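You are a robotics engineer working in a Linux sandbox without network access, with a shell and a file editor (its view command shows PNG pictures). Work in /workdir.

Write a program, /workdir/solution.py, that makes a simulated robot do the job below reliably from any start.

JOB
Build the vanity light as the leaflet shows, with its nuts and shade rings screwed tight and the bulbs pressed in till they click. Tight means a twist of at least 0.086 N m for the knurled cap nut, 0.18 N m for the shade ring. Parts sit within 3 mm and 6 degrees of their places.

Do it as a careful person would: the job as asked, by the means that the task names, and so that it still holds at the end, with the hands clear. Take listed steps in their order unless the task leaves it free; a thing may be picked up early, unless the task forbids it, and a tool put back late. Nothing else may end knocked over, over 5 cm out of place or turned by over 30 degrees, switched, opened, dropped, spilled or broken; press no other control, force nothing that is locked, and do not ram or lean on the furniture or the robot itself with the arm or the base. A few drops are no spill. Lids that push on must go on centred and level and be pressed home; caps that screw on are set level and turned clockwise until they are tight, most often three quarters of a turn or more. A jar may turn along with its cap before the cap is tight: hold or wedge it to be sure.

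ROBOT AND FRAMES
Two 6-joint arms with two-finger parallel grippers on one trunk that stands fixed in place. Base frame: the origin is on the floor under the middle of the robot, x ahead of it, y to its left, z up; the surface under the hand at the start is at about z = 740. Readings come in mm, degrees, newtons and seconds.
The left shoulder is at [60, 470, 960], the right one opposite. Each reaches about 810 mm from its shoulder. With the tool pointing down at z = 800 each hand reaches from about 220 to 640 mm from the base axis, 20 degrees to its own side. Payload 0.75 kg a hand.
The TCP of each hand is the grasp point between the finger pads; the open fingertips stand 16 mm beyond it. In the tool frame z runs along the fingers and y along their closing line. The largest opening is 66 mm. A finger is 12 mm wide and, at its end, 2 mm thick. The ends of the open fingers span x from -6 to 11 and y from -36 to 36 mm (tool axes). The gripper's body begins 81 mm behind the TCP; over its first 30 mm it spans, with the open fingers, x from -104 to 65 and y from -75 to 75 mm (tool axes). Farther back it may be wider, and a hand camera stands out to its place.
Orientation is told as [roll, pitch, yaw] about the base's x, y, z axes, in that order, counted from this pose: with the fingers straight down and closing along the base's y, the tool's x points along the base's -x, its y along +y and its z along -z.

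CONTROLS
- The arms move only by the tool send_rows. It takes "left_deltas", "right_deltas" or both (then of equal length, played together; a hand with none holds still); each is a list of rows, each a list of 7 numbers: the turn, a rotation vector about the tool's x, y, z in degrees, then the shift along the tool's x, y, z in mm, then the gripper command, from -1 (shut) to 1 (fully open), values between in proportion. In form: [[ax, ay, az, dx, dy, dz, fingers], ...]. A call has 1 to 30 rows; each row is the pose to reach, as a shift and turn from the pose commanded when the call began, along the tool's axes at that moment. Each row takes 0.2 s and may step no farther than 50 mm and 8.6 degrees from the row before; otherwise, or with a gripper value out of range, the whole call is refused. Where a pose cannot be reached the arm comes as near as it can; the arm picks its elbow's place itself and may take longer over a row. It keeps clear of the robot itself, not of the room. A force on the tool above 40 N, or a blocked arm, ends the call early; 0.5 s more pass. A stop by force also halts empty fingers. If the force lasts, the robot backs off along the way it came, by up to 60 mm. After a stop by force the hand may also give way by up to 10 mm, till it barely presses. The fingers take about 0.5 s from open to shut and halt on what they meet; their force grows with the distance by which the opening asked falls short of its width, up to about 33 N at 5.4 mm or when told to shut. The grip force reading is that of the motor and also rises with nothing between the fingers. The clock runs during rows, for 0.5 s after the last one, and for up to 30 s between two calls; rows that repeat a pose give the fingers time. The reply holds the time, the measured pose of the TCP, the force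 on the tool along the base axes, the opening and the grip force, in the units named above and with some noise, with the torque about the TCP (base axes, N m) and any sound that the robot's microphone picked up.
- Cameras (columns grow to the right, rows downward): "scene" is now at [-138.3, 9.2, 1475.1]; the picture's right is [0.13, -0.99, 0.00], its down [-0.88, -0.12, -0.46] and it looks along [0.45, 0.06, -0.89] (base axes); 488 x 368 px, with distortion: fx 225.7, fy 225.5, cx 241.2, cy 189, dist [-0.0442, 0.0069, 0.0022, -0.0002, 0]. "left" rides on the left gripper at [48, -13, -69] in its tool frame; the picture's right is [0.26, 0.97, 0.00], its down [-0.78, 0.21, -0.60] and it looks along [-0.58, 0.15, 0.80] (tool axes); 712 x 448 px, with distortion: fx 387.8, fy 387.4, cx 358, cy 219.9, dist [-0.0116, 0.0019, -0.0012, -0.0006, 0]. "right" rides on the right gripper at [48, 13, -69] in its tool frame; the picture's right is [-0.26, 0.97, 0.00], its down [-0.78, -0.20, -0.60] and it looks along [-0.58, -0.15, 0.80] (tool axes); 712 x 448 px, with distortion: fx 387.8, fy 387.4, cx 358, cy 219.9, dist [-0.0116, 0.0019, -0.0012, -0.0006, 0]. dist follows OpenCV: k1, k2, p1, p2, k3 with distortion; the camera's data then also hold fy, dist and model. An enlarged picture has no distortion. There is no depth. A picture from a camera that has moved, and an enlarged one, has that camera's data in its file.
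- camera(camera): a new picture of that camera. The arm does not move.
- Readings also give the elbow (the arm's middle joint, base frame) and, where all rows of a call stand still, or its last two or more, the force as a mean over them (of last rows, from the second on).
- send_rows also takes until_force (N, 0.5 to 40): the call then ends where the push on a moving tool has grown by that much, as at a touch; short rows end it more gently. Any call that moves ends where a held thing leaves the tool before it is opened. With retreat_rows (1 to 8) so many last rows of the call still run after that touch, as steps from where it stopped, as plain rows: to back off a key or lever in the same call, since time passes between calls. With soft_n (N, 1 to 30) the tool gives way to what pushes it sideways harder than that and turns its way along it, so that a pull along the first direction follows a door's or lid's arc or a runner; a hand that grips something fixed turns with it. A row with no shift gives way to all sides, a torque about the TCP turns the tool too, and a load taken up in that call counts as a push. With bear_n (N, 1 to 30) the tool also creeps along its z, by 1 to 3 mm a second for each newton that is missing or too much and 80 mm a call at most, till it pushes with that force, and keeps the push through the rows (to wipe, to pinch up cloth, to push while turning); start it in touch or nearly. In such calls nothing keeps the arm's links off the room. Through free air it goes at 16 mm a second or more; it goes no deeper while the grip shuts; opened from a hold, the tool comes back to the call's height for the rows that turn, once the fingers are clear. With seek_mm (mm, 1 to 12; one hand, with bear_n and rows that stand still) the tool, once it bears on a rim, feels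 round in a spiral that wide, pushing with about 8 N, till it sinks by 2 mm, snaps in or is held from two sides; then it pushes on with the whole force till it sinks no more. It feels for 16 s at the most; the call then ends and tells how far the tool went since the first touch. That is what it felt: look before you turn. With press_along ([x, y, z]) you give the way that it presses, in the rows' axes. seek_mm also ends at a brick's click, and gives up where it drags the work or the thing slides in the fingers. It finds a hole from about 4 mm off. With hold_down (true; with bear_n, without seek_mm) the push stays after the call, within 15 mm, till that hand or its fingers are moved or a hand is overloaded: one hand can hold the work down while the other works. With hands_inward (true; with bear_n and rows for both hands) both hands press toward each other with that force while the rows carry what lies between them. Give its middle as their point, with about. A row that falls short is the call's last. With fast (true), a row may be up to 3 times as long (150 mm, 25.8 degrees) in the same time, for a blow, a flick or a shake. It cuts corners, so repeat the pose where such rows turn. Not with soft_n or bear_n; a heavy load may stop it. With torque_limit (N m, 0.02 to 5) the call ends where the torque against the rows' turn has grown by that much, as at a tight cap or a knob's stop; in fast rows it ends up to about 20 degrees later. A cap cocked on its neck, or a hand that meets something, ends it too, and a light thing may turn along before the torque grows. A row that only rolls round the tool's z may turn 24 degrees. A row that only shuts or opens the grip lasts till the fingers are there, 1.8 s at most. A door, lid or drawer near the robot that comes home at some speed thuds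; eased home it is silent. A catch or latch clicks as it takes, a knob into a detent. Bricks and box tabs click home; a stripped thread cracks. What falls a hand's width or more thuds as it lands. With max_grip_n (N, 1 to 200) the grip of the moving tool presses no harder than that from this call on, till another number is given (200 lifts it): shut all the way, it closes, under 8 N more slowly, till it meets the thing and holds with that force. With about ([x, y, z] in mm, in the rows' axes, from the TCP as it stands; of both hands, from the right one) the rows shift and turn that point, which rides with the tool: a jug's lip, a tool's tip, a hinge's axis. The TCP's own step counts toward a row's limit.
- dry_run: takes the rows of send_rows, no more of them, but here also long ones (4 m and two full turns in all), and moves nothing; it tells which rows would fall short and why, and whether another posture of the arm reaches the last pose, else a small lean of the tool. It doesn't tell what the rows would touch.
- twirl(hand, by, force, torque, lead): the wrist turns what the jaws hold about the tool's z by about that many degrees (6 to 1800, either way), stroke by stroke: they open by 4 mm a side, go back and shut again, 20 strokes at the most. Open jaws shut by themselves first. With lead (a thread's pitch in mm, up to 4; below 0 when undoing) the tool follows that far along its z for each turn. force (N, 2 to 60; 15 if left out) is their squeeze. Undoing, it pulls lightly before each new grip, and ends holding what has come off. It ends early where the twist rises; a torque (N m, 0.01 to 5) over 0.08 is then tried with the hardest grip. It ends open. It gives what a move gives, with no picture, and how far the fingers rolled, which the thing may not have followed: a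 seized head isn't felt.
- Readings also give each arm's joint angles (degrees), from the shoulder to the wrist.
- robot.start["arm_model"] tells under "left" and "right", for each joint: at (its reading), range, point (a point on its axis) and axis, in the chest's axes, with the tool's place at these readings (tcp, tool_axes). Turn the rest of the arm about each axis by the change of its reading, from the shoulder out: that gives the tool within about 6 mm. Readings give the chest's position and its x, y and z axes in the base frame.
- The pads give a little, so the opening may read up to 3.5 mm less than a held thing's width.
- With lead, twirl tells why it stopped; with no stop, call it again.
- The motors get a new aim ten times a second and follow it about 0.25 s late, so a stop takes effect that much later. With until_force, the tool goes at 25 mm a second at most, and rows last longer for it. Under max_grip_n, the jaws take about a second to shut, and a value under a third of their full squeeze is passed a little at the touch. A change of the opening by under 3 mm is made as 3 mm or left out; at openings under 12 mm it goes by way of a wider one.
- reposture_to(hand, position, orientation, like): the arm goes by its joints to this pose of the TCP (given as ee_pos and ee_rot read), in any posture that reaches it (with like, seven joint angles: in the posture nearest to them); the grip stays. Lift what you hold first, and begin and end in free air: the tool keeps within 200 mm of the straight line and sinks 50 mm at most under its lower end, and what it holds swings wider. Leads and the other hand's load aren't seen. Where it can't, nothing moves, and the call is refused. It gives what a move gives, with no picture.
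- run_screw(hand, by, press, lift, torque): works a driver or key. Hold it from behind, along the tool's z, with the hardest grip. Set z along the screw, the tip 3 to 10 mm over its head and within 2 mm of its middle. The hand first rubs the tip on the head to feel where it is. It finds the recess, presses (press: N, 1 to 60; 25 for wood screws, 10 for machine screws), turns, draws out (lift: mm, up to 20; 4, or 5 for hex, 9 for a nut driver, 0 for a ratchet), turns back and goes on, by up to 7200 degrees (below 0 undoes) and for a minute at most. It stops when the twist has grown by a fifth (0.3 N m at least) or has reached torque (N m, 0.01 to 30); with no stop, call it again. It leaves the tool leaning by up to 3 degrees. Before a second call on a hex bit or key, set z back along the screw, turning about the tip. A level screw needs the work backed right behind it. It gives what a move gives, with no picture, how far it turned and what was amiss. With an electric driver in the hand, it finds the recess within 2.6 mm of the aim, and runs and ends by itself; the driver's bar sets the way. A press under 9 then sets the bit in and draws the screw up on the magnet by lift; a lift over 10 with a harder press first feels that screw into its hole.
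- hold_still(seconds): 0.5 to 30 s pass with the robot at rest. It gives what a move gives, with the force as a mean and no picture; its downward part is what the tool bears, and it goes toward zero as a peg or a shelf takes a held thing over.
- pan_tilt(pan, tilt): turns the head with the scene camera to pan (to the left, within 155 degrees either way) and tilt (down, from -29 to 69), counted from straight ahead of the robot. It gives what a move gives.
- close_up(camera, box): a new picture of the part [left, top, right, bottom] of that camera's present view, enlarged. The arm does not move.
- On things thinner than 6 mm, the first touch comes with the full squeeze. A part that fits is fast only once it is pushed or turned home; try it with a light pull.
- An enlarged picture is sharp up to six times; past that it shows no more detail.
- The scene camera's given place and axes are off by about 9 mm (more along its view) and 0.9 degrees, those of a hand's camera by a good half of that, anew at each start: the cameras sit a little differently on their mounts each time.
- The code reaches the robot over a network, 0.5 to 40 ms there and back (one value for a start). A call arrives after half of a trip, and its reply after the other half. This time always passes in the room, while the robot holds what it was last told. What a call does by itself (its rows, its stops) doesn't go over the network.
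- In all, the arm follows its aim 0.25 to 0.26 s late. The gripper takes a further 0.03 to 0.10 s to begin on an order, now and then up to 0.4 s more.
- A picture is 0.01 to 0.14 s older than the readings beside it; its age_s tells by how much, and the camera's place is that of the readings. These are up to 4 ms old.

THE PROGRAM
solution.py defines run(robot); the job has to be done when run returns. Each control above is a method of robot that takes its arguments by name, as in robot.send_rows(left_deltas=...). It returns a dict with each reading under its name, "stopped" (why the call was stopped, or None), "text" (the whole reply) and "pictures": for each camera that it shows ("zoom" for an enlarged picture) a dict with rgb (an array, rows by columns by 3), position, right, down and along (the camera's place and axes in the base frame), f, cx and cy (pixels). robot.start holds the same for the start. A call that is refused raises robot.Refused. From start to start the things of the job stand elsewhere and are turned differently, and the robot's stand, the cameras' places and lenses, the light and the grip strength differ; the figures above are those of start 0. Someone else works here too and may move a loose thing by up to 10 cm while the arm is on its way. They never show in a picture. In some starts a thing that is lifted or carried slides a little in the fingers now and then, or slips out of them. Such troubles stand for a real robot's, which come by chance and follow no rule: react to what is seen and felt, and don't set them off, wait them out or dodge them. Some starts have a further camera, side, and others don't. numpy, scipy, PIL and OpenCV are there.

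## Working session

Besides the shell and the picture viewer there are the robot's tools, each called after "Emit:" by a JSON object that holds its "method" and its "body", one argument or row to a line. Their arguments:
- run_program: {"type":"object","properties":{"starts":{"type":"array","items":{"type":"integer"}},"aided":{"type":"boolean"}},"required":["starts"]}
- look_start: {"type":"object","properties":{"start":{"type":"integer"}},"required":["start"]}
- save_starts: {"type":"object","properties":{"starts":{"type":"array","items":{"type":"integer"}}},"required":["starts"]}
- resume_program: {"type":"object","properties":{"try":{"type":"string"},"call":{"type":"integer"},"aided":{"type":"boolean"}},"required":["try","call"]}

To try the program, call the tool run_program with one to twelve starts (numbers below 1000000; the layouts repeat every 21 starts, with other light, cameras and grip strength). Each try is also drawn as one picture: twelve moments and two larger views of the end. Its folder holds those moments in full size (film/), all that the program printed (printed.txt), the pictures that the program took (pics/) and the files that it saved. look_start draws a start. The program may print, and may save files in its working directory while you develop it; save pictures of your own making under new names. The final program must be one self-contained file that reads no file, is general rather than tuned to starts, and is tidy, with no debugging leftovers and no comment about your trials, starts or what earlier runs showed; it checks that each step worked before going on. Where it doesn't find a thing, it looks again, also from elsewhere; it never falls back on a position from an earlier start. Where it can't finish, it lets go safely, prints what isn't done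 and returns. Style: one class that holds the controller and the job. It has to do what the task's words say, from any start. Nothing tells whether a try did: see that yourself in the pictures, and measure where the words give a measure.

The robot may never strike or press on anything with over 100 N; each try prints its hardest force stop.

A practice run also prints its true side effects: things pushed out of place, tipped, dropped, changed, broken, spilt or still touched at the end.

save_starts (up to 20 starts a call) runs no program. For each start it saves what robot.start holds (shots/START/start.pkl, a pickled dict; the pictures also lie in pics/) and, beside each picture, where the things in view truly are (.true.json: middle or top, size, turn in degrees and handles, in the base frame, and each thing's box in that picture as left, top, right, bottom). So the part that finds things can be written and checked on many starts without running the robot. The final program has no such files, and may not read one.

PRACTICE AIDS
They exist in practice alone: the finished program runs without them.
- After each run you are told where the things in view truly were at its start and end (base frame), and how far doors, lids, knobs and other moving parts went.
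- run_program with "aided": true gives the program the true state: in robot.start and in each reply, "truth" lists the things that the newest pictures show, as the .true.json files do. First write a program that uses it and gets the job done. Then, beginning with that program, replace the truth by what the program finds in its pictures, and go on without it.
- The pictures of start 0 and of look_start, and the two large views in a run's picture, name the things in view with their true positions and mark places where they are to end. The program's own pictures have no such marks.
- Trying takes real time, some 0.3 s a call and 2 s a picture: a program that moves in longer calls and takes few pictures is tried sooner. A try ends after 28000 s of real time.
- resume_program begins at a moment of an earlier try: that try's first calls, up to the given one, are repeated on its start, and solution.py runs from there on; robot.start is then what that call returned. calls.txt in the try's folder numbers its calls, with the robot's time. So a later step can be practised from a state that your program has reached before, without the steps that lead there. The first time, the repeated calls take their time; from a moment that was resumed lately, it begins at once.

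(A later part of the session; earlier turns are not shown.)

```bash
cd /workdir && cat src/work.py
```

```text
    # ------------------------------------------------------------ taking and putting down

    def sight_part(self, arm, part, P):
        """Measures a loose part from close by. Returns its pose, spun as nearly like P as can be."""
        view, kind = self.snap(arm), part.kind
        self.sight_fixture(view, least=120)
        place = carry(P, (BALL if kind == "bulb" else SHAPES[kind]).middle)
        guesses = [P @ pose([0, y, 0]) for y in range(-160, 161, 20)] if kind == "bar" else [P] + self.rests(kind, place, 12)
        fit = self.fit_part(view, kind, guesses, self.spread_at_rest(kind, place), 18, self.in_the_way(self.standing(part)), tries=5)
        self.note('    part %.2f %.2f n%d' % (fit.worth, fit.score, fit.count), difference(fit.T, P)[:3], 'axis', fit.T[:3, 2], 'z %.1f' % fit.T[2, 3])  #dbg
        if fit.worth < 0.42:
            self.phantoms.append((kind, place))
            self.forget(part)
            raise Hitch(f"the {kind} is not where it was")
        part.T = fit.T
        return fit.T if kind == "bar" else pose(fit.T[:3, 3], swing(P[:3, 2], fit.T[:3, 2]) @ P[:3, :3])

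    def pick(self, parts, early=False):
        """Takes the handiest of these parts. If it lies otherwise than was thought, the grip is planned anew."""
        for _ in range(4):
            plan = self.plan_pick(parts, early)
            if plan.cost > 150:
                self.forget(parts[0])
                raise Hitch(f"no {parts[0].kind} can be reached")
            arm, part, grip = plan.arm, plan.part, self.grips_for(plan.part)[plan.grip]
            self.note('PICK', part.kind, arm.name, 'cost %.1f' % plan.cost, 'grip', plan.grip, plan.P[:3, 3], self.told(arm, plan.P @ grip.T), 'to', plan.way.slot.y if plan.way.slot else plan.way.goal[:2, 3])  #dbg
            self.fly(arm, backed(plan.P @ grip.T, STAND_OFF), grip.opening)
            P, parts = self.sight_part(arm, part, plan.P), [part]
            if degrees_between(P[:3, 2], plan.P[:3, 2]) < 8 and np.linalg.norm(P[:3, 3] - plan.P[:3, 3]) < 20:
                break
        part.failed.append(plan.grip)
        self.take(arm, part, P, grip, early)
        part.failed.pop()

    def take(self, arm, part, P, grip, early):
        """Goes on to a part at the pose P, grips it and lifts it."""
        T = P @ grip.T
        q, distance = self.joints(arm, T)
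        if distance > REACH + 3 or abs(q - np.clip(q, *LIMITS)).max() > 0.03:
            raise Hitch(f"the {part.kind} is out of reach")
        above = shifted(T, UP * 2.5 * grip.squashes)
        self.go(arm, backed(T, 32), above, pace=0.5)
        self.settle(arm, above, [3, 0, FINGERTIP], 1.3 if grip.squashes else 2.2)
        if grip.squashes:
            self.sink_to(arm, T[2, 3])
        self.grip(arm, 0, free=False, max_grip_n=200)
        self.note('    gap', arm.gap, 'high %.1f' % (self.tool(arm)[2, 3] - T[2, 3]))  #dbg
        if not grip.gaps[0] < arm.gap < grip.gaps[1]:
            self.let_go(arm, grip.opening)
            raise Hitch(f"the fingers missed the {part.kind}")
        held = inverse(self.tool(arm)) @ P
        held = shifted(held, [0, -(held @ grip.T @ pose([3, 0, FINGERTIP]))[1, 3], 0])
        if not grip.squashes or self.ease_up(arm, held[:3, 3]):
            arm.held = Record(part=part, T=held, grip=grip, early=early, misses=0, doubted=False)
            self.go(arm, self.tool(arm, self.raised(arm, self.tool(arm), 25)), pace=0.3, free=False, max_grip_n=200)
        if not arm.held or self.tool(arm)[2, 3] < T[2, 3] + 12:
            self.let_go(arm, grip.opening)
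            raise Hitch(f"the {part.kind} does not come up")

    def sink_to(self, arm, height):
        """Lowers the tool the last few millimetres to a height."""
        for _ in range(3):
            above = self.tool(arm)[2, 3] - height
            if above > 1.2:
                self.go(arm, shifted(self.tool(arm), -UP * above), pace=0.2, free=False)

    def ease_up(self, arm, point):
        """Lifts a gasket off its peg or socket in small steps of the shoulder, while the wrist keeps it from rubbing there.
        It collapses as it comes free: the fingers need time to follow, and must not clamp the peg then.
        Tells whether it came up."""
        start, shoulder = carry(self.tool(arm), point), arm.q[1]
        for count in range(1, 13):
            gone = carry(self.tool(arm), point) - start
            self.note('      ease', gone)  #dbg
            if gone[2] > 10.5:
                return True
            q = arm.q + self.wrist_step(arm, point, -gone, np.eye(6)[1] * -EASE * (1 if gone[2] > 0.5 else 0.4))
            q[1] = shoulder - count * EASE
            self.follow((arm, [(q, None)]), free=False, max_grip_n=200 if arm.gap > 45 else 7)
        return False

    def let_go(self, arm, opening):
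        """Opens the fingers and draws them back."""
        arm.held = None
        if arm.opening != opening:
            self.grip(arm, opening, free=False)
        T = self.tool(arm)
        self.go(arm, backed(T, 20), self.tool(arm, self.raised(arm, backed(T, STAND_OFF), 1)), pace=0.6)

    def deliver(self, arm):
        """Takes the held part to its post, or to a place from which it can be taken there."""
        held = arm.held
        way = self.cheapest(arm, held.part, [regrip(held.grip, inverse(held.T))], np.zeros(1), held.early)
        if way.cost > 150 or held.misses > 3:
            way = self.way_down(arm)
        self.note('DELIVER', held.part.kind, 'cost %.1f' % way.cost, way.slot.y if way.slot else way.goal[:2, 3], self.told(arm, way.goal @ inverse(held.T)))  #dbg
        if way.slot:
            self.insert(arm, way.slot, inverse(self.fixture) @ way.goal)
        else:
            self.put_down(arm, way.goal)

    def way_down(self, arm):
        """A free place for the held part that needs the least turn of the hand."""
        kind, P = arm.held.part.kind, self.pose_of(arm.held.part)
        places = self.resting_places(kind, [arm], self.relief(self.standing()), kind == "bulb")
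        if not places:
            raise Hitch(f"there is no room for the {kind}")
        goal = min(places, key=lambda T: degrees_between(T[:3, 2], P[:3, 2]))
        return Record(cost=0, slot=None, goal=pose(goal[:3, 3], swing(P[:3, 2], goal[:3, 2]) @ P[:3, :3]))

    def put_down(self, arm, goal):
        held = arm.held
        self.fly(arm, shifted(goal, UP * 25) @ inverse(held.T))
        view = self.snap(arm)
        if held.misses < 6 and not held.grip.squashes:
            self.sight_load(view)
        self.sight_fixture(view, least=120)
        T = goal @ inverse(held.T)
        T = shifted(T, UP * max(MAT + 4 - carry(T, finger_points(arm.gap))[:, 2].min(), 0))
        self.go(arm, shifted(T, UP * 6), shifted(T, UP * -1.5), pace=0.3, free=False)
        self.note('    put down', difference(self.pose_of(held.part), goal) * D6)  #dbg
        P = self.pose_of(held.part)
        held.part.T = pose([*P[:2, 3], MAT], swing(P[:3, 2], UP) @ P[:3, :3]) if goal[2, 2] > 0.8 else pose([*P[:2, 3], goal[2, 3]], goal)
        self.let_go(arm, held.grip.opening)

    # ------------------------------------------------------------ mounting

    def insert(self, arm, slot, spun):
        """Lowers the held part onto its post and lets go."""
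        spec, held = KINDS[slot.kind], arm.held

        def at(height):
            return self.fixture @ pose([11 * spun[0, 2], slot.y + 11 * spun[1, 2], height], spun) @ inverse(held.T)

        self.fly(arm, self.lookout(arm, at(spec.entry + 4), slot))
        view = self.snap(arm)
        self.sight_load(view)
        if not self.sight_fixture(view) and not held.doubted:
            held.doubted = True
            return self.look_at_fixture(arm)
        hover = at(spec.entry + 3.5)
        self.go(arm, pose([*hover[:2, 3], max(view.tool[2, 3] - 10, hover[2, 3] + 12)], hover), hover, pace=0.6)
        self.settle(arm, hover, held.T[:3, 3], 0.6 if slot.kind == "nut" else 1.0)
        slot.clicks = self.clicks
        height = self.hook_on(arm, at) if slot.kind == "gasket" else self.lower(arm, at, spec)
        self.unsettle_fixture(0.7, 0.15)
        if height > spec.caught:
            held.misses += 1
            self.go(arm, at(spec.entry + 15), pace=0.4)
            raise Hitch(f"the {slot.kind} did not go onto its post")
        self.mount(held.part, slot, spun)
        if slot.kind == "gasket":
            inward = shifted(self.tool(arm), unit(self.pose_of(held.part)[:3, 2] * [1, 1, 0]) * 3 + UP * 2)
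            arm.held = None
            self.grip(arm, held.grip.opening, free=False)
            self.go(arm, inward, pace=0.2, free=False)
        self.let_go(arm, held.grip.opening)
        slot.done = spec.top is not None and height < spec.seat + 3.5

    def hook_on(self, arm, at):
        """A gasket that is lowered blindly catches on the socket's edge. So it comes tipped, its low side is drawn
        against the socket, from where it falls home if the inner finger is clear. Returns the height of its foot."""
        rest, part = MAT + SOCKET_TOP + 2.5 - carry(at(0), finger_points(arm.gap))[:, 2].min(), arm.held.part
        goal = at(rest) @ arm.held.T
        self.go(arm, at(rest), pace=0.2, free=False)
        if self.pose_of(part)[2, 3] > goal[2, 3] + 1.5:
            self.sink_to(arm, at(rest)[2, 3] + 0.5)
        self.note('    tipped', (inverse(self.fixture) @ self.pose_of(part))[:3, 3], 'gap', arm.gap, 'tips %.1f' % (carry(self.tool(arm), finger_points(arm.gap))[:, 2].min() - MAT))  #dbg
        draw = goal[:3, 3] - 20 * goal[:3, 2] - self.pose_of(part)[:3, 3]
        self.follow((arm, [(arm.q + self.wrist_step(arm, arm.held.T[:3, 3], draw), None)]), free=False)
        self.note('    drawn', (inverse(self.fixture) @ self.pose_of(part))[:3, 3], 'gap', arm.gap)  #dbg
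        return self.pose_of(part)[2, 3] - MAT

    def check_seat(self, slot):
        """Looks whether a part that was let go above its seat has fallen home, and pushes it down if not.
        One that will not go, like a gasket that hangs steeply on its socket, is to be taken off again."""
        spec, part = KINDS[slot.kind], slot.part
        arm = self.nearest_arm(carry(self.fixture, [0, slot.y, 0]))
        if slot.tries or np.linalg.norm(self.tool(arm)[:3, 3] - carry(self.fixture, [0, slot.y, 130])) > 70:
            arm = self.take_post(slot, SOCKET_TOP + 12, OPENING, (0, 90, 45, -45)[slot.tries % 4], 0)[0]
        else:
            slot.tries += 1
        view = self.snap(arm)
        self.sight_fixture(view)
        fit = self.sight_post(view, slot)
        seen = fit.score > 0.45
        slot.done = seen and fit.height < spec.seat + 5
        if slot.done:
            return
        if slot.tries < 7 and (slot.kind != "gasket" or seen and degrees_between(fit.T[:3, 2], UP) < 31):
            return self.push_home(slot, fit.T[:3, 2] * [1, 1, 0])
        if seen:
            part.T, part.slot, slot.part = fit.T, None, None
        elif slot.tries > 3:
            self.forget(part)
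        raise Hitch(f"the {slot.kind} is not seen on its seat")

    def mount(self, part, slot, spun=None):
        """Notes that a part is on its post, though not yet home."""
        part.T = pose([0, slot.y, getattr(KINDS[slot.kind], "seat" if slot.kind == "gasket" else "rest")], spun if slot.kind == "bar" else None)
        part.slot, slot.part, slot.turned, slot.snug, slot.tries = slot, part, 0.0, False, 0

    def lower(self, arm, at, spec):
        """Lowers the held part in steps, as long as it follows, and feels for the way where it has stuck.
        Returns the height of its foot."""
        for goal in [level for level in (spec.entry - 6, spec.entry - 16) if level > spec.rest + 2] + [spec.rest - 1]:
            self.go(arm, at(goal), pace=0.25, free=False)
            height = goal + self.tool(arm)[2, 3] - at(goal)[2, 3]
            self.note('    lower to %.1f: %.1f' % (goal, height), (inverse(self.fixture) @ self.pose_of(arm.held.part))[:2, 3], self.reply[arm.name + '_force'])  #dbg
            if height > goal + 3.5 or self.reply["stopped"]:
                break
        if height > spec.caught and (arm.held.misses or height < spec.entry + 1.5):
            self.follow((arm, [(None, None)] * 3), free=False, bear_n=4, seek_mm=3, press_along=(-self.tool(arm)[2, :3]).tolist())
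            height = self.pose_of(arm.held.part)[2, 3] - MAT
            self.note('    sought %.1f' % height, (inverse(self.fixture) @ self.pose_of(arm.held.part))[:2, 3])  #dbg
            if spec.rest + 4 < height < spec.caught:
                self.go(arm, shifted(self.tool(arm), UP * (spec.rest - height)), pace=0.25, free=False)
        return height

    def take_post(self, slot, height, opening, roll, pad):
        """Brings the fingers to just over a post, with the last joint at roll degrees and its axis pad mm
        beside the post's. Returns the arm, and its pose with the fingertips at that height."""
        for look in (True, False):
            arm, T = self.over_post(slot, height)
            T = self.tool(arm, np.r_[self.joints(arm, T)[0][:5], math.radians(roll)]) @ pose([-pad, 0, 0])
            if look:
                self.fly(arm, self.tool(arm, self.raised(arm, T @ pose([0, 0, -45]), 1)), opening)
                if self.sight_fixture(self.snap(arm)) is False and slot.tries > 1:
                    slot.tries = 0
                    self.look_at_fixture(arm)
                    raise Hitch("the fixture was not where it had been")
        self.note('POST', slot.kind, slot.y, arm.name, self.told(arm, T))  #dbg
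        slot.tries += 1
        return arm, T

    def push_home(self, slot, lean):
        """Pushes down a part that has stuck on its socket, with a finger on each side of the socket. The finger on
        the high side of a part that leans levels it, and draws it to the middle."""
        spec, (arm, T) = KINDS[slot.kind], self.over_post(slot, SOCKET_TOP)
        x, y, _ = lean @ T[:3, :3]
        roll = (math.degrees(self.joints(arm, T)[0][5] + math.atan2(-x, y)) + 90) % 180 - 90
        arm, T = self.take_post(slot, SOCKET_TOP + 14, 42, roll, 4.5)
        aside = lean * 3 / max(np.linalg.norm(lean), 0.25)
        self.go(arm, shifted(T, aside), pace=0.4)
        self.settle(arm, shifted(T, aside), [4, 0, FINGERTIP], 1.0)
        self.go(arm, shifted(T, aside - UP * 7), shifted(T, -aside - UP * 17), shifted(T, UP * (spec.top - SOCKET_TOP - 20)),
                pace=0.07, free=False)
        height = carry(inverse(self.fixture) @ self.tool(arm), [4, 0, FINGERTIP])[2]
        self.note('    pushed to %.1f' % height, 'want', spec.top, self.reply[arm.name + '_force'])  #dbg
        self.unsettle_fixture(1, 0.3)
        self.let_go(arm, 42)
        if not -3.5 < height - spec.top < 4.5:
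            raise Hitch(f"the {slot.kind} was not felt on its seat")
        slot.done = slot.kind != "gasket"

    def roll(self, arm, end, opening, step=23.9, **options):
        """Sets the grip, and then turns the last joint alone to the angle end, in steps (degrees)."""
        aim, by = arm.aim, end - math.degrees(arm.aim[5])
        angles = np.linspace(0, by, min(math.ceil(abs(by) / step), 29) + 1)[int(opening == arm.opening):]
        rows = [[0, 0, float(angle), 0, 0, 0, 2 * opening / OPENING - 1] for angle in angles]
        arm.aim, arm.opening, arm.way[5] = np.r_[aim[:5], math.radians(end)], opening, by > 0
        self.take_readings(self.robot.send_rows(**{arm.name + "_deltas": rows}, **options))

    def take_thread(self, slot, foot, roll, pad):
        """Brings open fingers down round a nut or a ring whose foot is at that height."""
        thread = THREADS[slot.kind]
        arm, T = self.take_post(slot, max(foot + thread.grip[0], KINDS[slot.kind].seat + 7), thread.opening, roll, pad)
        self.go(arm, T @ pose([0, 0, -20]), T, pace=0.4)
        self.settle(arm, T, [0, 0, FINGERTIP], 0.8)
        return arm

    def holds_thread(self, arm, slot):
        """Whether the fingers grip the nut or ring squarely, clear of what is below it."""
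        spec, thread = KINDS[slot.kind], THREADS[slot.kind]
        tips = carry(inverse(self.fixture) @ self.tool(arm), [0, 0, FINGERTIP]) - [0, slot.y, 0]
        self.note('      grip', arm.gap, tips, 'twist %.3f' % self.twist(arm), 'turned %.0f' % slot.turned)  #dbg
        return (abs(arm.gap - thread.width) < 2 and np.linalg.norm(tips[:2]) < 7.5
                and spec.seat + 1.5 < tips[2] < slot.part.T[2, 3] + thread.grip[1])

    def leave_thread(self, arm, slot):
        self.unsettle_fixture(2, 0.5)
        self.relax(arm, arm.q, THREADS[slot.kind].opening, max_grip_n=200)
        self.let_go(arm, THREADS[slot.kind].opening)

    def run_down(self, slot):
        """Turns a nut or a ring clockwise, stroke by stroke, till it meets its seat or the hand has to be set anew."""
        spec, thread = KINDS[slot.kind], THREADS[slot.kind]
        arm, strokes = self.take_thread(slot, slot.part.T[2, 3], -160, 0.8), 0
        level = arm.q[1:3]
        while strokes < 12:
            self.relax(arm, np.r_[arm.q[0], level, arm.q[3:]], 0, max_grip_n=thread.squeeze)
            bare = arm.gap < thread.width - 8
            if not self.holds_thread(arm, slot):
                break
            before, near = arm.q[5], slot.turned > thread.turns - 450
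            self.roll(arm, 135, 0, 10.5 if near else 23.9, torque_limit=thread.stop)
            strokes, slot.tries = strokes + 1, 0
            slot.turned += max(math.degrees(arm.q[5] - before), 60)
            slot.part.T[2, 3] = np.interp(slot.turned, [0, thread.turns], [spec.rest, spec.seat])
            if not self.holds_thread(arm, slot) or self.reply["stopped"] or self.twist(arm) > 0.6 * thread.tight:
                slot.snug = slot.turned > 0.7 * thread.turns
                break
            self.roll(arm, -160, thread.opening)
        self.leave_thread(arm, slot)
        if not strokes:
            if slot.tries > (1 if bare else 3):
                self.forget(slot.part)
            raise Hitch(f"the fingers missed the {slot.kind} on its post")
        if slot.turned > thread.turns + 900:
            slot.snug = True
            raise Hitch(f"the {slot.kind} does not meet its seat")

    def tighten(self, slot):
        """Turns a nut or a ring on in small steps, with the hardest grip, till the torque proves it tight."""
        thread, twists = THREADS[slot.kind], [0.0]
        arm = self.take_thread(slot, slot.part.T[2, 3], -25, 3.5)
        self.relax(arm, arm.q, 0, max_grip_n=200)
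        while self.holds_thread(arm, slot) and len(twists) * thread.step < 50:
            slot.done = min(twists[-2:]) > 0.7 * thread.tight and np.mean(twists[-2:]) > thread.tight
            if slot.done:
                slot.part.T[2, 3] = KINDS[slot.kind].seat
                break
            self.roll(arm, math.degrees(arm.aim[5]) + thread.step, 0)
            twists.append(self.twist(arm))
        self.leave_thread(arm, slot)
        if not slot.done:
            slot.snug = max(twists) > 0.7 * thread.tight
            raise Hitch(f"the {slot.kind} is not tight yet")

    def twist(self, arm):
        """The torque with which the part resists a clockwise turn."""
        return -float(self.tool(arm)[:3, 2] @ self.reply[arm.name + "_ft_torque"])

    def press(self, slot):
        """Presses a bulb down by its top till it clicks."""
        arm, T = self.take_post(slot, KINDS["bulb"].rest + GLOBE + 21.4, 14, 0, 5)
        hover, sunk = shifted(T, UP * 6), 0.0
        self.go(arm, hover, pace=0.4)
        self.settle(arm, hover, [4, 0, FINGERTIP], 1.0)
        for depth in (4, 8, 12, 16, 21, 27, 34):
            self.go(arm, shifted(T, UP * -depth), pace=0.2, free=False)
            sunk = T[2, 3] - self.tool(arm)[2, 3]
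            self.note('    press', depth, difference(self.tool(arm), T) * D6, self.reply[arm.name + '_force'])  #dbg
            if self.clicks > slot.clicks or self.reply["stopped"] or sunk > 10:
                break
        self.unsettle_fixture(1, 0.3)
        self.let_go(arm, 14)
        self.grip(arm, OPENING)
        fit = self.sight_post(self.snap(arm), slot)
        if self.clicks == slot.clicks and slot.tries < 3:
            if sunk > 10 and fit.score < 0.5:
                self.forget(slot.part)
            raise Hitch("the bulb did not click")
        if self.clicks == slot.clicks:
            print("A bulb was pressed three times, but no click was heard.")
        slot.part.T[2, 3], slot.done = KINDS["bulb"].seat, True

    # ------------------------------------------------------------ the job

    def finish(self, slot):
        """Takes a part that is on its post a step further home."""
        if slot.kind in THREADS:
            (self.tighten if slot.snug else self.run_down)(slot)
        else:
            (self.press if slot.kind == "bulb" else self.check_seat)(slot)

    def advance(self, kind):
        """Takes the next step toward having all parts of a kind mounted."""
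        holder = next((arm for arm in self.arms if arm.held), None)
        begun = next((slot for slot in self.slots if slot.part and not slot.done), None)
        if holder:
            self.deliver(holder)
        elif self.last_seen:
            self.search(*self.last_seen.popitem())
        elif begun:
            self.finish(begun)
        elif self.perched() and kind != "bulb":
            self.pick(self.perched(), early=True)
        elif not self.loose(kind):
            self.search(kind)
        elif kind == "shade" and len(self.loose(kind)) == 3 and self.shut_in():
            self.pick(self.shut_in(), early=True)
        else:
            self.pick(self.loose(kind))

    def persist(self, done, step, *arguments):
        """Repeats a step till done() holds. It gives up after too many hitches or steps."""
        hitches = 0
        for _ in range(90):
            if done():
                return
            try:
                step(*arguments)
            except (Hitch, self.robot.Refused) as hitch:
                self.note('HITCH', hitch)  #dbg
                hitches += 1
                if not isinstance(hitch, Hitch):
                    self.take_bearings()
                if hitches > 14:
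                    raise
        raise Hitch("the work does not get on")

    def build(self):
        self.persist(lambda: self.parts, self.survey)
        for kind in KINDS:
            self.persist(lambda: all(slot.done for slot in self.slots if slot.kind == kind), self.advance, kind)

    def withdraw(self, arm):
        """Sets down what the hand holds, and takes the hand out of the way."""
        if arm.held:
            arm.held.misses += 2
            self.put_down(arm, self.way_down(arm).goal)
        self.fly(arm, self.parking(arm), OPENING)
        arm.parked = True

    def work(self):
        try:
            self.build()
        except (Hitch, self.robot.Refused) as hitch:
            print(f"Stopped: {hitch}.")
        for arm in sorted(self.arms, key=lambda arm: not arm.held) if self.fixture is not None else ():
            try:
                self.persist(lambda: arm.parked and not arm.held, self.withdraw, arm)
            except (Hitch, self.robot.Refused) as hitch:
                print(f"The {arm.name} hand could not be withdrawn: {hitch}.")
        undone = [slot.kind for slot in self.slots if not slot.done]
        print("Not done: " + ", ".join(undone) + "." if undone else "The vanity light is built.")


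def run(robot):
    VanityLight(robot).work()
```

```bash
cd /workdir && cat mock.py && cat d1.py harness.py build.py rp.py sub.py nt.sh
```

```text
"""dev: kinematic mock (no vision): python3 mock.py layouts..."""
from pl1 import *
class Mock:
    class Refused(Exception): pass
    def __init__(self,job):
        self.job=job; self.t=0; self.width=0; self.turns=0; self.calls=0; self.worst=[]; self.pics=0
        self.a={a.name:Record(q=a.q.copy(),aim=a.q.copy(),gap=66.,arm=a) for a in job.arms}
    def reply(self,stopped=None,text=''):
        r={'stopped':stopped,'text':text,'time_s':self.t}; self.calls+=1
        for n,s in self.a.items():
            T=shifted(forward(s.q),s.arm.shoulder); r[n+'_ee_pos']=T[:3,3]; r[n+'_ee_rot']=Rotation.from_matrix(T[:3,:3]@DOWN).as_euler('xyz',degrees=True)
            r[n+'_finger_gap']=s.gap; r[n+'_force']=np.zeros(3); r[n+'_ft_torque']=UP*.4*(self.turns>2); r[n+'_grasp_force']=5
        return r
    def move(self,s,T,ground=None):
        q,d=backward(T)
        if d>604: print('   FAR',d)
        if ground is not None:
            if abs(q-s.aim).max()>.6: print('   JUMP',np.degrees(q-s.aim).round(),np.degrees(q).round(),self.job.doing)
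            if (abs(np.degrees(q))>[180,106,175,178,125,178]).any() or q[4]<.1: print('   LIMIT',np.degrees(q).round(),self.job.doing)
            for t in (.25,.5,.75,1):
                P=shifted(forward(s.q+(q-s.aim)*t),s.arm.shoulder); h=s.arm.held
                self.worst.append((max(overlap(ground.tight,P,BODY)+5,overlap(ground.tight,P,finger_points(s.gap)) if self.job.doing[0]=='fly' else -99,overlap(ground.tight,P@h.T,skin(SHAPES[h.part.kind],8))-3 if h and self.job.doing[0]=='fly' else -99),self.job.doing,round(self.t)))
        s.aim=q; lo,hi=friction(q); s.q=np.clip(s.q,q-hi,q-lo)
    def send_rows(self,fast=False,torque_limit=None,**k):
        ground=self.job.relief(self.job.standing())
        for n,s in self.a.items():
            if n+'_deltas' not in k: continue
            rows=np.array(k[n+'_deltas'],float); assert len(rows)<=30 and abs(rows[:,6]).max()<=1
            R=np.vstack([np.zeros(7),rows]); tr=Rotation.from_rotvec(R[:,:3],degrees=True); da=np.degrees((tr[:-1].inv()*tr[1:]).magnitude()); ds=np.linalg.norm(np.diff(R[:,3:6],axis=0),axis=1)
            pure=(abs(R[:,[0,1,3,4,5]]).max()==0)
            if ds.max()>50*(3 if fast else 1) or da.max()>(24 if pure else 25.8 if fast else 8.6): print('   REFUSED',ds.max(),da.max(),self.job.doing)
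            T0=forward(s.aim)
            for r in rows:
                self.move(s,T0@pose(r[3:6],turn(np.radians(r[:3]))),ground); want=(r[6]+1)*33
                g=max(want,self.width) if want<s.gap else want
                if abs(g-s.gap)>5 and len(rows)<3: self.t+=.5
                s.gap=g
        self.t+=.2*len(rows)+.55
        if torque_limit:
            self.turns+=1
            if self.turns>2:
                for s in self.a.values(): s.aim=s.q.copy()
                return self.reply('torque')
        return self.reply(text='heard: snap')
    def hold_still(self,seconds): self.t+=seconds; return self.reply()
    def reposture_to(self,hand,position,orientation):
        s=self.a[hand]; self.move(s,pose(np.array(position)-s.arm.shoulder,Rotation.from_euler('xyz',orientation,degrees=True).as_matrix()@DOWN)); self.t+=2
        return self.reply()
class M(VanityLight):
    doing=('',); clear=2.5
    def snap(self,arm,box=None):
        self.robot.pics+=1; return self.placed(Record(**vars(arm.lens),arm=arm,gap=arm.gap,q=arm.q))
    def sight_fixture(self,view,least=25,score=0): return True
    def fit_part(self,view,kind,guesses,*a,**k): return Record(T=guesses[0] if len(guesses)%5 or a[1]!=6 else view.tool@view.arm.held.T,worth=.9,score=.9,count=99)
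    def take(self,arm,part,P,grip,early): self.robot.width=np.mean(grip.gaps); super().take(arm,part,P,grip,early)
    def pick(self,parts,early=False):
        self.doing=('pick',parts[0].kind); super().pick(parts,early)
    def run_down(self,slot): self.robot.turns=0; slot.turned=THREADS[slot.kind].turns-600; self.robot.width=THREADS[slot.kind].width; self.doing=('screw',slot.kind); super().run_down(slot)
    def tighten(self,slot): self.doing=('tighten',slot.kind); super().tighten(slot); self.robot.turns=0
    def push_home(self,slot): self.robot.width=0; self.doing=('push',slot.kind); super().push_home(slot)
    def press(self,slot): self.robot.width=0; self.doing=('press',); super().press(slot)
    def deliver(self,arm): self.doing=('deliver',arm.held.part.kind); super().deliver(arm)
    def fly(self,*a,**k):
        d=self.doing; self.doing=('fly',)+d
        try: super().fly(*a,**k)
        finally: self.doing=d
    def sight_post(self,view,slot): return Record(score=.9*(slot.kind=='bulb' or '-p' not in sys.argv),worth=.9,height=KINDS[slot.kind].seat)
    def prove(self,*a): pass
    def told(self,*a): return ''
    def note(self,*a):
        if a[0]=='HITCH' or VERB: print('  ',round(self.robot.t),*a)
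VERB='-v' in sys.argv
if __name__=='__main__':
  for s in map(int,[a for a in sys.argv[1:] if a[0]!='-']):
    job=make(s,np.random.default_rng(s)); job.__class__=M; job.robot=Mock(job); t=time.time()
    if len(job.parts)<18:
        for k in ('ring','bulb'):
            while job.missing(k): job.parts.append(Record(kind=k,T=pose(carry(job.mat,[90,-20,0])) if k=='ring' else lying(k,carry(job.mat,[-100+100*job.missing(k),570,-9]),s),slot=None,failed=[]))
    for a,y in zip(job.arms,(200,-80)): job.jump(a,pose([235,y,1100],DOWN))
    job.work()
    W={}
    for w,d,tt in job.robot.worst:
        if w>W.get(d,(-1,))[0]: W[d]=(round(float(w)),tt)
    print(s,'robot s %.0f calls %d pics %d real %.0f'%(job.robot.t,job.robot.calls,job.robot.pics,time.time()-t),W)
NAMES={'bar':'cover bar','nut':'cap nut','cup':'socket cup','gasket':'gasket','shade':'dish','ring':'shade ring','bulb':'bulb'}
class Dev(VanityLight):
    def told(self,arm,T):
        q,d=self.joints(arm,T); return 'lean %.0f d %.0f q456 %s'%(degrees_between(T[:3,2],-UP),d,np.degrees(q[3:]).round())
    def advance(self,kind):
        self.robot.keep(); super().advance(kind)
    def true(self,kind,T):
        c=carry(T,SHAPES[kind].middle); L=[t for t in self.robot.__dict__.get('truth',[]) if NAMES[kind] in t['name']]
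        if L:
            t=min(L,key=lambda t:np.linalg.norm(c-t['centre'])); self.note('      TRUE',t['centre'],'tilt',t['tilt'],'est-true',(c-t['centre']).round(1))
    def sight_post(self,view,slot):
        fit=super().sight_post(view,slot); self.true(slot.kind,fit.T); return fit
    def forget(self,part):
        self.note('FORGET',part.kind,self.pose_of(part)[:3,3]); self.true(part.kind,self.pose_of(part)); super().forget(part)
    def main(self): self.work()
import os, pickle, time, traceback
class Logged:
    """dev only: logs all calls (pictures without pixels: they lie in pics/)"""
    def __init__(self, robot):
        self.r=robot; self.start=robot.start; self.Refused=robot.Refused; self.log=[]; self.job=None; self.notes=open('notes.txt','w'); self.t=robot.start.get('time_s',0); self.n=0; self.t0=time.time()
    def strip(self,r): return {**r,'pictures':{c:{a:b for a,b in p.items() if a!='rgb'} for c,p in r['pictures'].items()}}
    def note(self,*a): print(f'[{self.n} {self.t:.1f}]',*a,file=self.notes,flush=True)
    def __getattr__(self,n):
        f=getattr(self.r,n)
        def call(**k):
            try: r=f(**k)
            except self.Refused as e: self.note('REFUSED',n,e); raise
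            self.t=r.get('time_s',self.t); self.n+=1
            st={a.name:dict(aim=None if a.aim is None else a.aim.copy(),way=a.way.copy(),lead=a.lead.copy(),asked=getattr(a,'asked',None),before=a.q.copy()) for a in self.job.arms} if self.job else None
            self.log.append((n,k,self.strip(r),st))
            if r.get('truth'): self.truth=r['truth']
            if r['stopped']: self.note('STOPPED',n,r['stopped'])
            for line in r['text'].split('\n'):
                if n not in('camera','close_up') and not line.startswith(('time_s','left_','right_','chest','head pan','left joints','right joints','stops so far','stopped in')) and line.strip(): self.note('   >',n,line[:400])
            return r
        return call
    def save(self): pickle.dump((self.strip(self.start),self.log),open('log.pkl','wb')); self.note('real seconds',round(time.time()-self.t0))
    def keep(self):
        pickle.dump({k:v for k,v in vars(self.job).items() if k not in('robot','note','reply','survey_lines')},open(f'state_{self.n}.pkl','wb')); self.note('KEPT',self.n)
def run(robot):
    np.set_printoptions(precision=2,suppress=True,linewidth=200)
    r=Logged(robot)
    if 'RESUME' in globals():
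        job=Dev.__new__(Dev); job.robot=r; r.n=RESUME[1]
        if os.path.exists(f'/workdir/runs/{RESUME[0]}/state_{r.n}.pkl'):
            vars(job).update(pickle.load(open(f'/workdir/runs/{RESUME[0]}/state_{r.n}.pkl','rb'))); job.reply=robot.start
    else: job=Dev(r)
    r.job=job; job.note=r.note
    try: job.main()
    except Exception:
        r.note(traceback.format_exc()); print(traceback.format_exc()[-300:])
    finally: r.save()
"""python3 build.py [dev files...]: concatenates the parts into lib.py and solution.py. 'lib': only lib.py; 'final': no debug lines"""
import sys,os
parts=['vision','arms','things','job','look','survey','plan','work']
s=''.join(open(f'/workdir/src/{p}.py').read().rstrip('\n')+'\n' for p in parts if os.path.exists(f'/workdir/src/{p}.py'))
dbg="\n\nD6=np.array([1,1,1,57.3,57.3,57.3])\nVanityLight.note=lambda *a:None\n"
open('/workdir/lib.py','w').write(s+dbg)
if sys.argv[1:]==['final']:
    open('/workdir/solution.py','w').write(''.join(l for l in s.splitlines(True) if not l.rstrip().endswith('#dbg')))
elif sys.argv[1:]!=['lib']:
    open('/workdir/solution.py','w').write(s+dbg+''.join('\n\n'+open(f).read() for f in sys.argv[1:]))
"""dev: replay of logged runs with lib.py"""
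import pickle,json,glob,os,sys,time
from lib import *
from PIL import Image
np.set_printoptions(precision=2,suppress=True,linewidth=200)
D6=np.array([1,1,1,57.3,57.3,57.3])
def fill(r): return {**r,'pictures':{c:{**p,'rgb':np.array(Image.open(p['file']).convert('RGB'))} for c,p in r['pictures'].items()}}
class Replay:
    class Refused(Exception): pass
    def __init__(self,run):
        self.run=run; s,self.log=pickle.load(open(f'/workdir/runs/{run}/log.pkl','rb')); self.n=0
        files=sorted(glob.glob(f'/workdir/runs/{run}/pics/*.png'),key=lambda f:int(os.path.basename(f).split('_')[0]))
        for c,p in s['pictures'].items(): p['file']=[f for f in files if f.endswith(f'_{c}.png')][0]
        files=[f for f in files if f not in [p['file'] for p in s['pictures'].values()]]
        self.start=fill(s)
        for l in self.log:
            for c,p in l[2]['pictures'].items():
                while not files[0].endswith(f'_{c}.png'): files.pop(0)
                p['file']=files.pop(0)
    def __getattr__(self,name):
        def call(**k):
            n,kk,r,st=self.log[self.n]; self.n+=1
            assert n==name,(self.n,n,name)
            return fill(r)
        return call
def views(run):
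    """job and all views of a run, by call number"""
    R=Replay(run); job=VanityLight(R); V={}
    for i,(n,k,r,st) in enumerate(R.log):
        if 'time_s' in r: job.take_readings(r)
        if n in('camera','close_up') and k['camera'] in('left','right'):
            R.n=i; arm=job.arms[k['camera']=='right']; V[i+1]=job.snap(arm,k.get('box')); V[i+1].zoom=n=='close_up'; V[i+1].n=i+1
    T={}
    for r in [R.start]+[l[2] for l in R.log]:
        for t in r.get('truth',[]): T[(t['name'],tuple(np.round(np.array(t['centre'])/4)))]=t
    return job,V,list(T.values())
def fixture_of(truth):
    g=np.mean([t['centre'] for t in truth if 'gasket' in t['name']],0); return pose([g[0]-130,g[1]-125,749])
def draw(view,solids,screens=(),scale=1,col=(0,255,0),img=None,spacing=4):
    if img is None: img=cv2.resize(view.rgb,None,fx=scale,fy=scale,interpolation=cv2.INTER_CUBIC)
    if solids:
        e=edges_of(view,solids,list(screens)+getattr(view,'screens',[]),spacing)
        for u in e.uv:
            p=np.round((u+0.5)*scale-0.5).astype(int); cv2.circle(img,tuple(map(int,p)),1 if scale>1.5 else 0,col,-1)
    return img
def crop(view,img,X,size,scale=1):
    u=((project(view,np.array(X,float))+.5)*scale).astype(int); p=np.pad(img,((size,size),(size,size),(0,0))); u=np.clip(u,0,np.array(img.shape[1::-1]))
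    return p[u[1]+size//2:u[1]+size//2+size,u[0]+size//2:u[0]+size//2+size]
def save(img,name='/workdir/m1.png'): Image.fromarray(img).save(name)
def grid(imgs,cols):
    h=max(i.shape[0] for i in imgs);w=max(i.shape[1] for i in imgs);rows=(len(imgs)+cols-1)//cols
    M=np.zeros((rows*h,cols*w,3),np.uint8)
    for k,i in enumerate(imgs): M[k//cols*h:k//cols*h+i.shape[0],k%cols*w:k%cols*w+i.shape[1]]=i
    return M
def state(run,n,cls=None):
    """the job as it was after call n, with a robot that replays the log from there"""
    R=Replay(run); R.n=n; cls=cls or VanityLight; job=cls.__new__(cls); vars(job).update(pickle.load(open(f'/workdir/runs/{run}/state_{n}.pkl','rb'))); job.robot=R; job.reply=R.log[n-1][2]; job.note=print
    return job
def view_at(job,n):
    """the view of call n (1-based)"""
    R=job.robot
    for l in R.log[:n]:
        if 'time_s' in l[2]: last=l[2]
    job.take_readings(last); R.n=n-1; k=R.log[n-1][1]; return job.snap(job.arms[k['camera']=='right'],k.get('box'))
def sub(f,a,b):
    f='/workdir/src/'+f+'.py' if '.' not in f else f
    s=open(f).read(); assert s.count(a)==1,(f,s.count(a),a); open(f,'w').write(s.replace(a,b))
#!/bin/bash
# nt.sh run [from] [to]: compact notes
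awk -v a=${2:-29} -v b=${3:-99999} '/^\[/{n=substr($1,2)+0} n>=a&&n<=b&&/^\[/' /workdir/runs/$1/notes.txt | grep -v 'KEPT\|  stock' | sed 's/  */ /g; s/\[ /[/g; s/ \]/]/g' | cut -c1-${W:-170}
```

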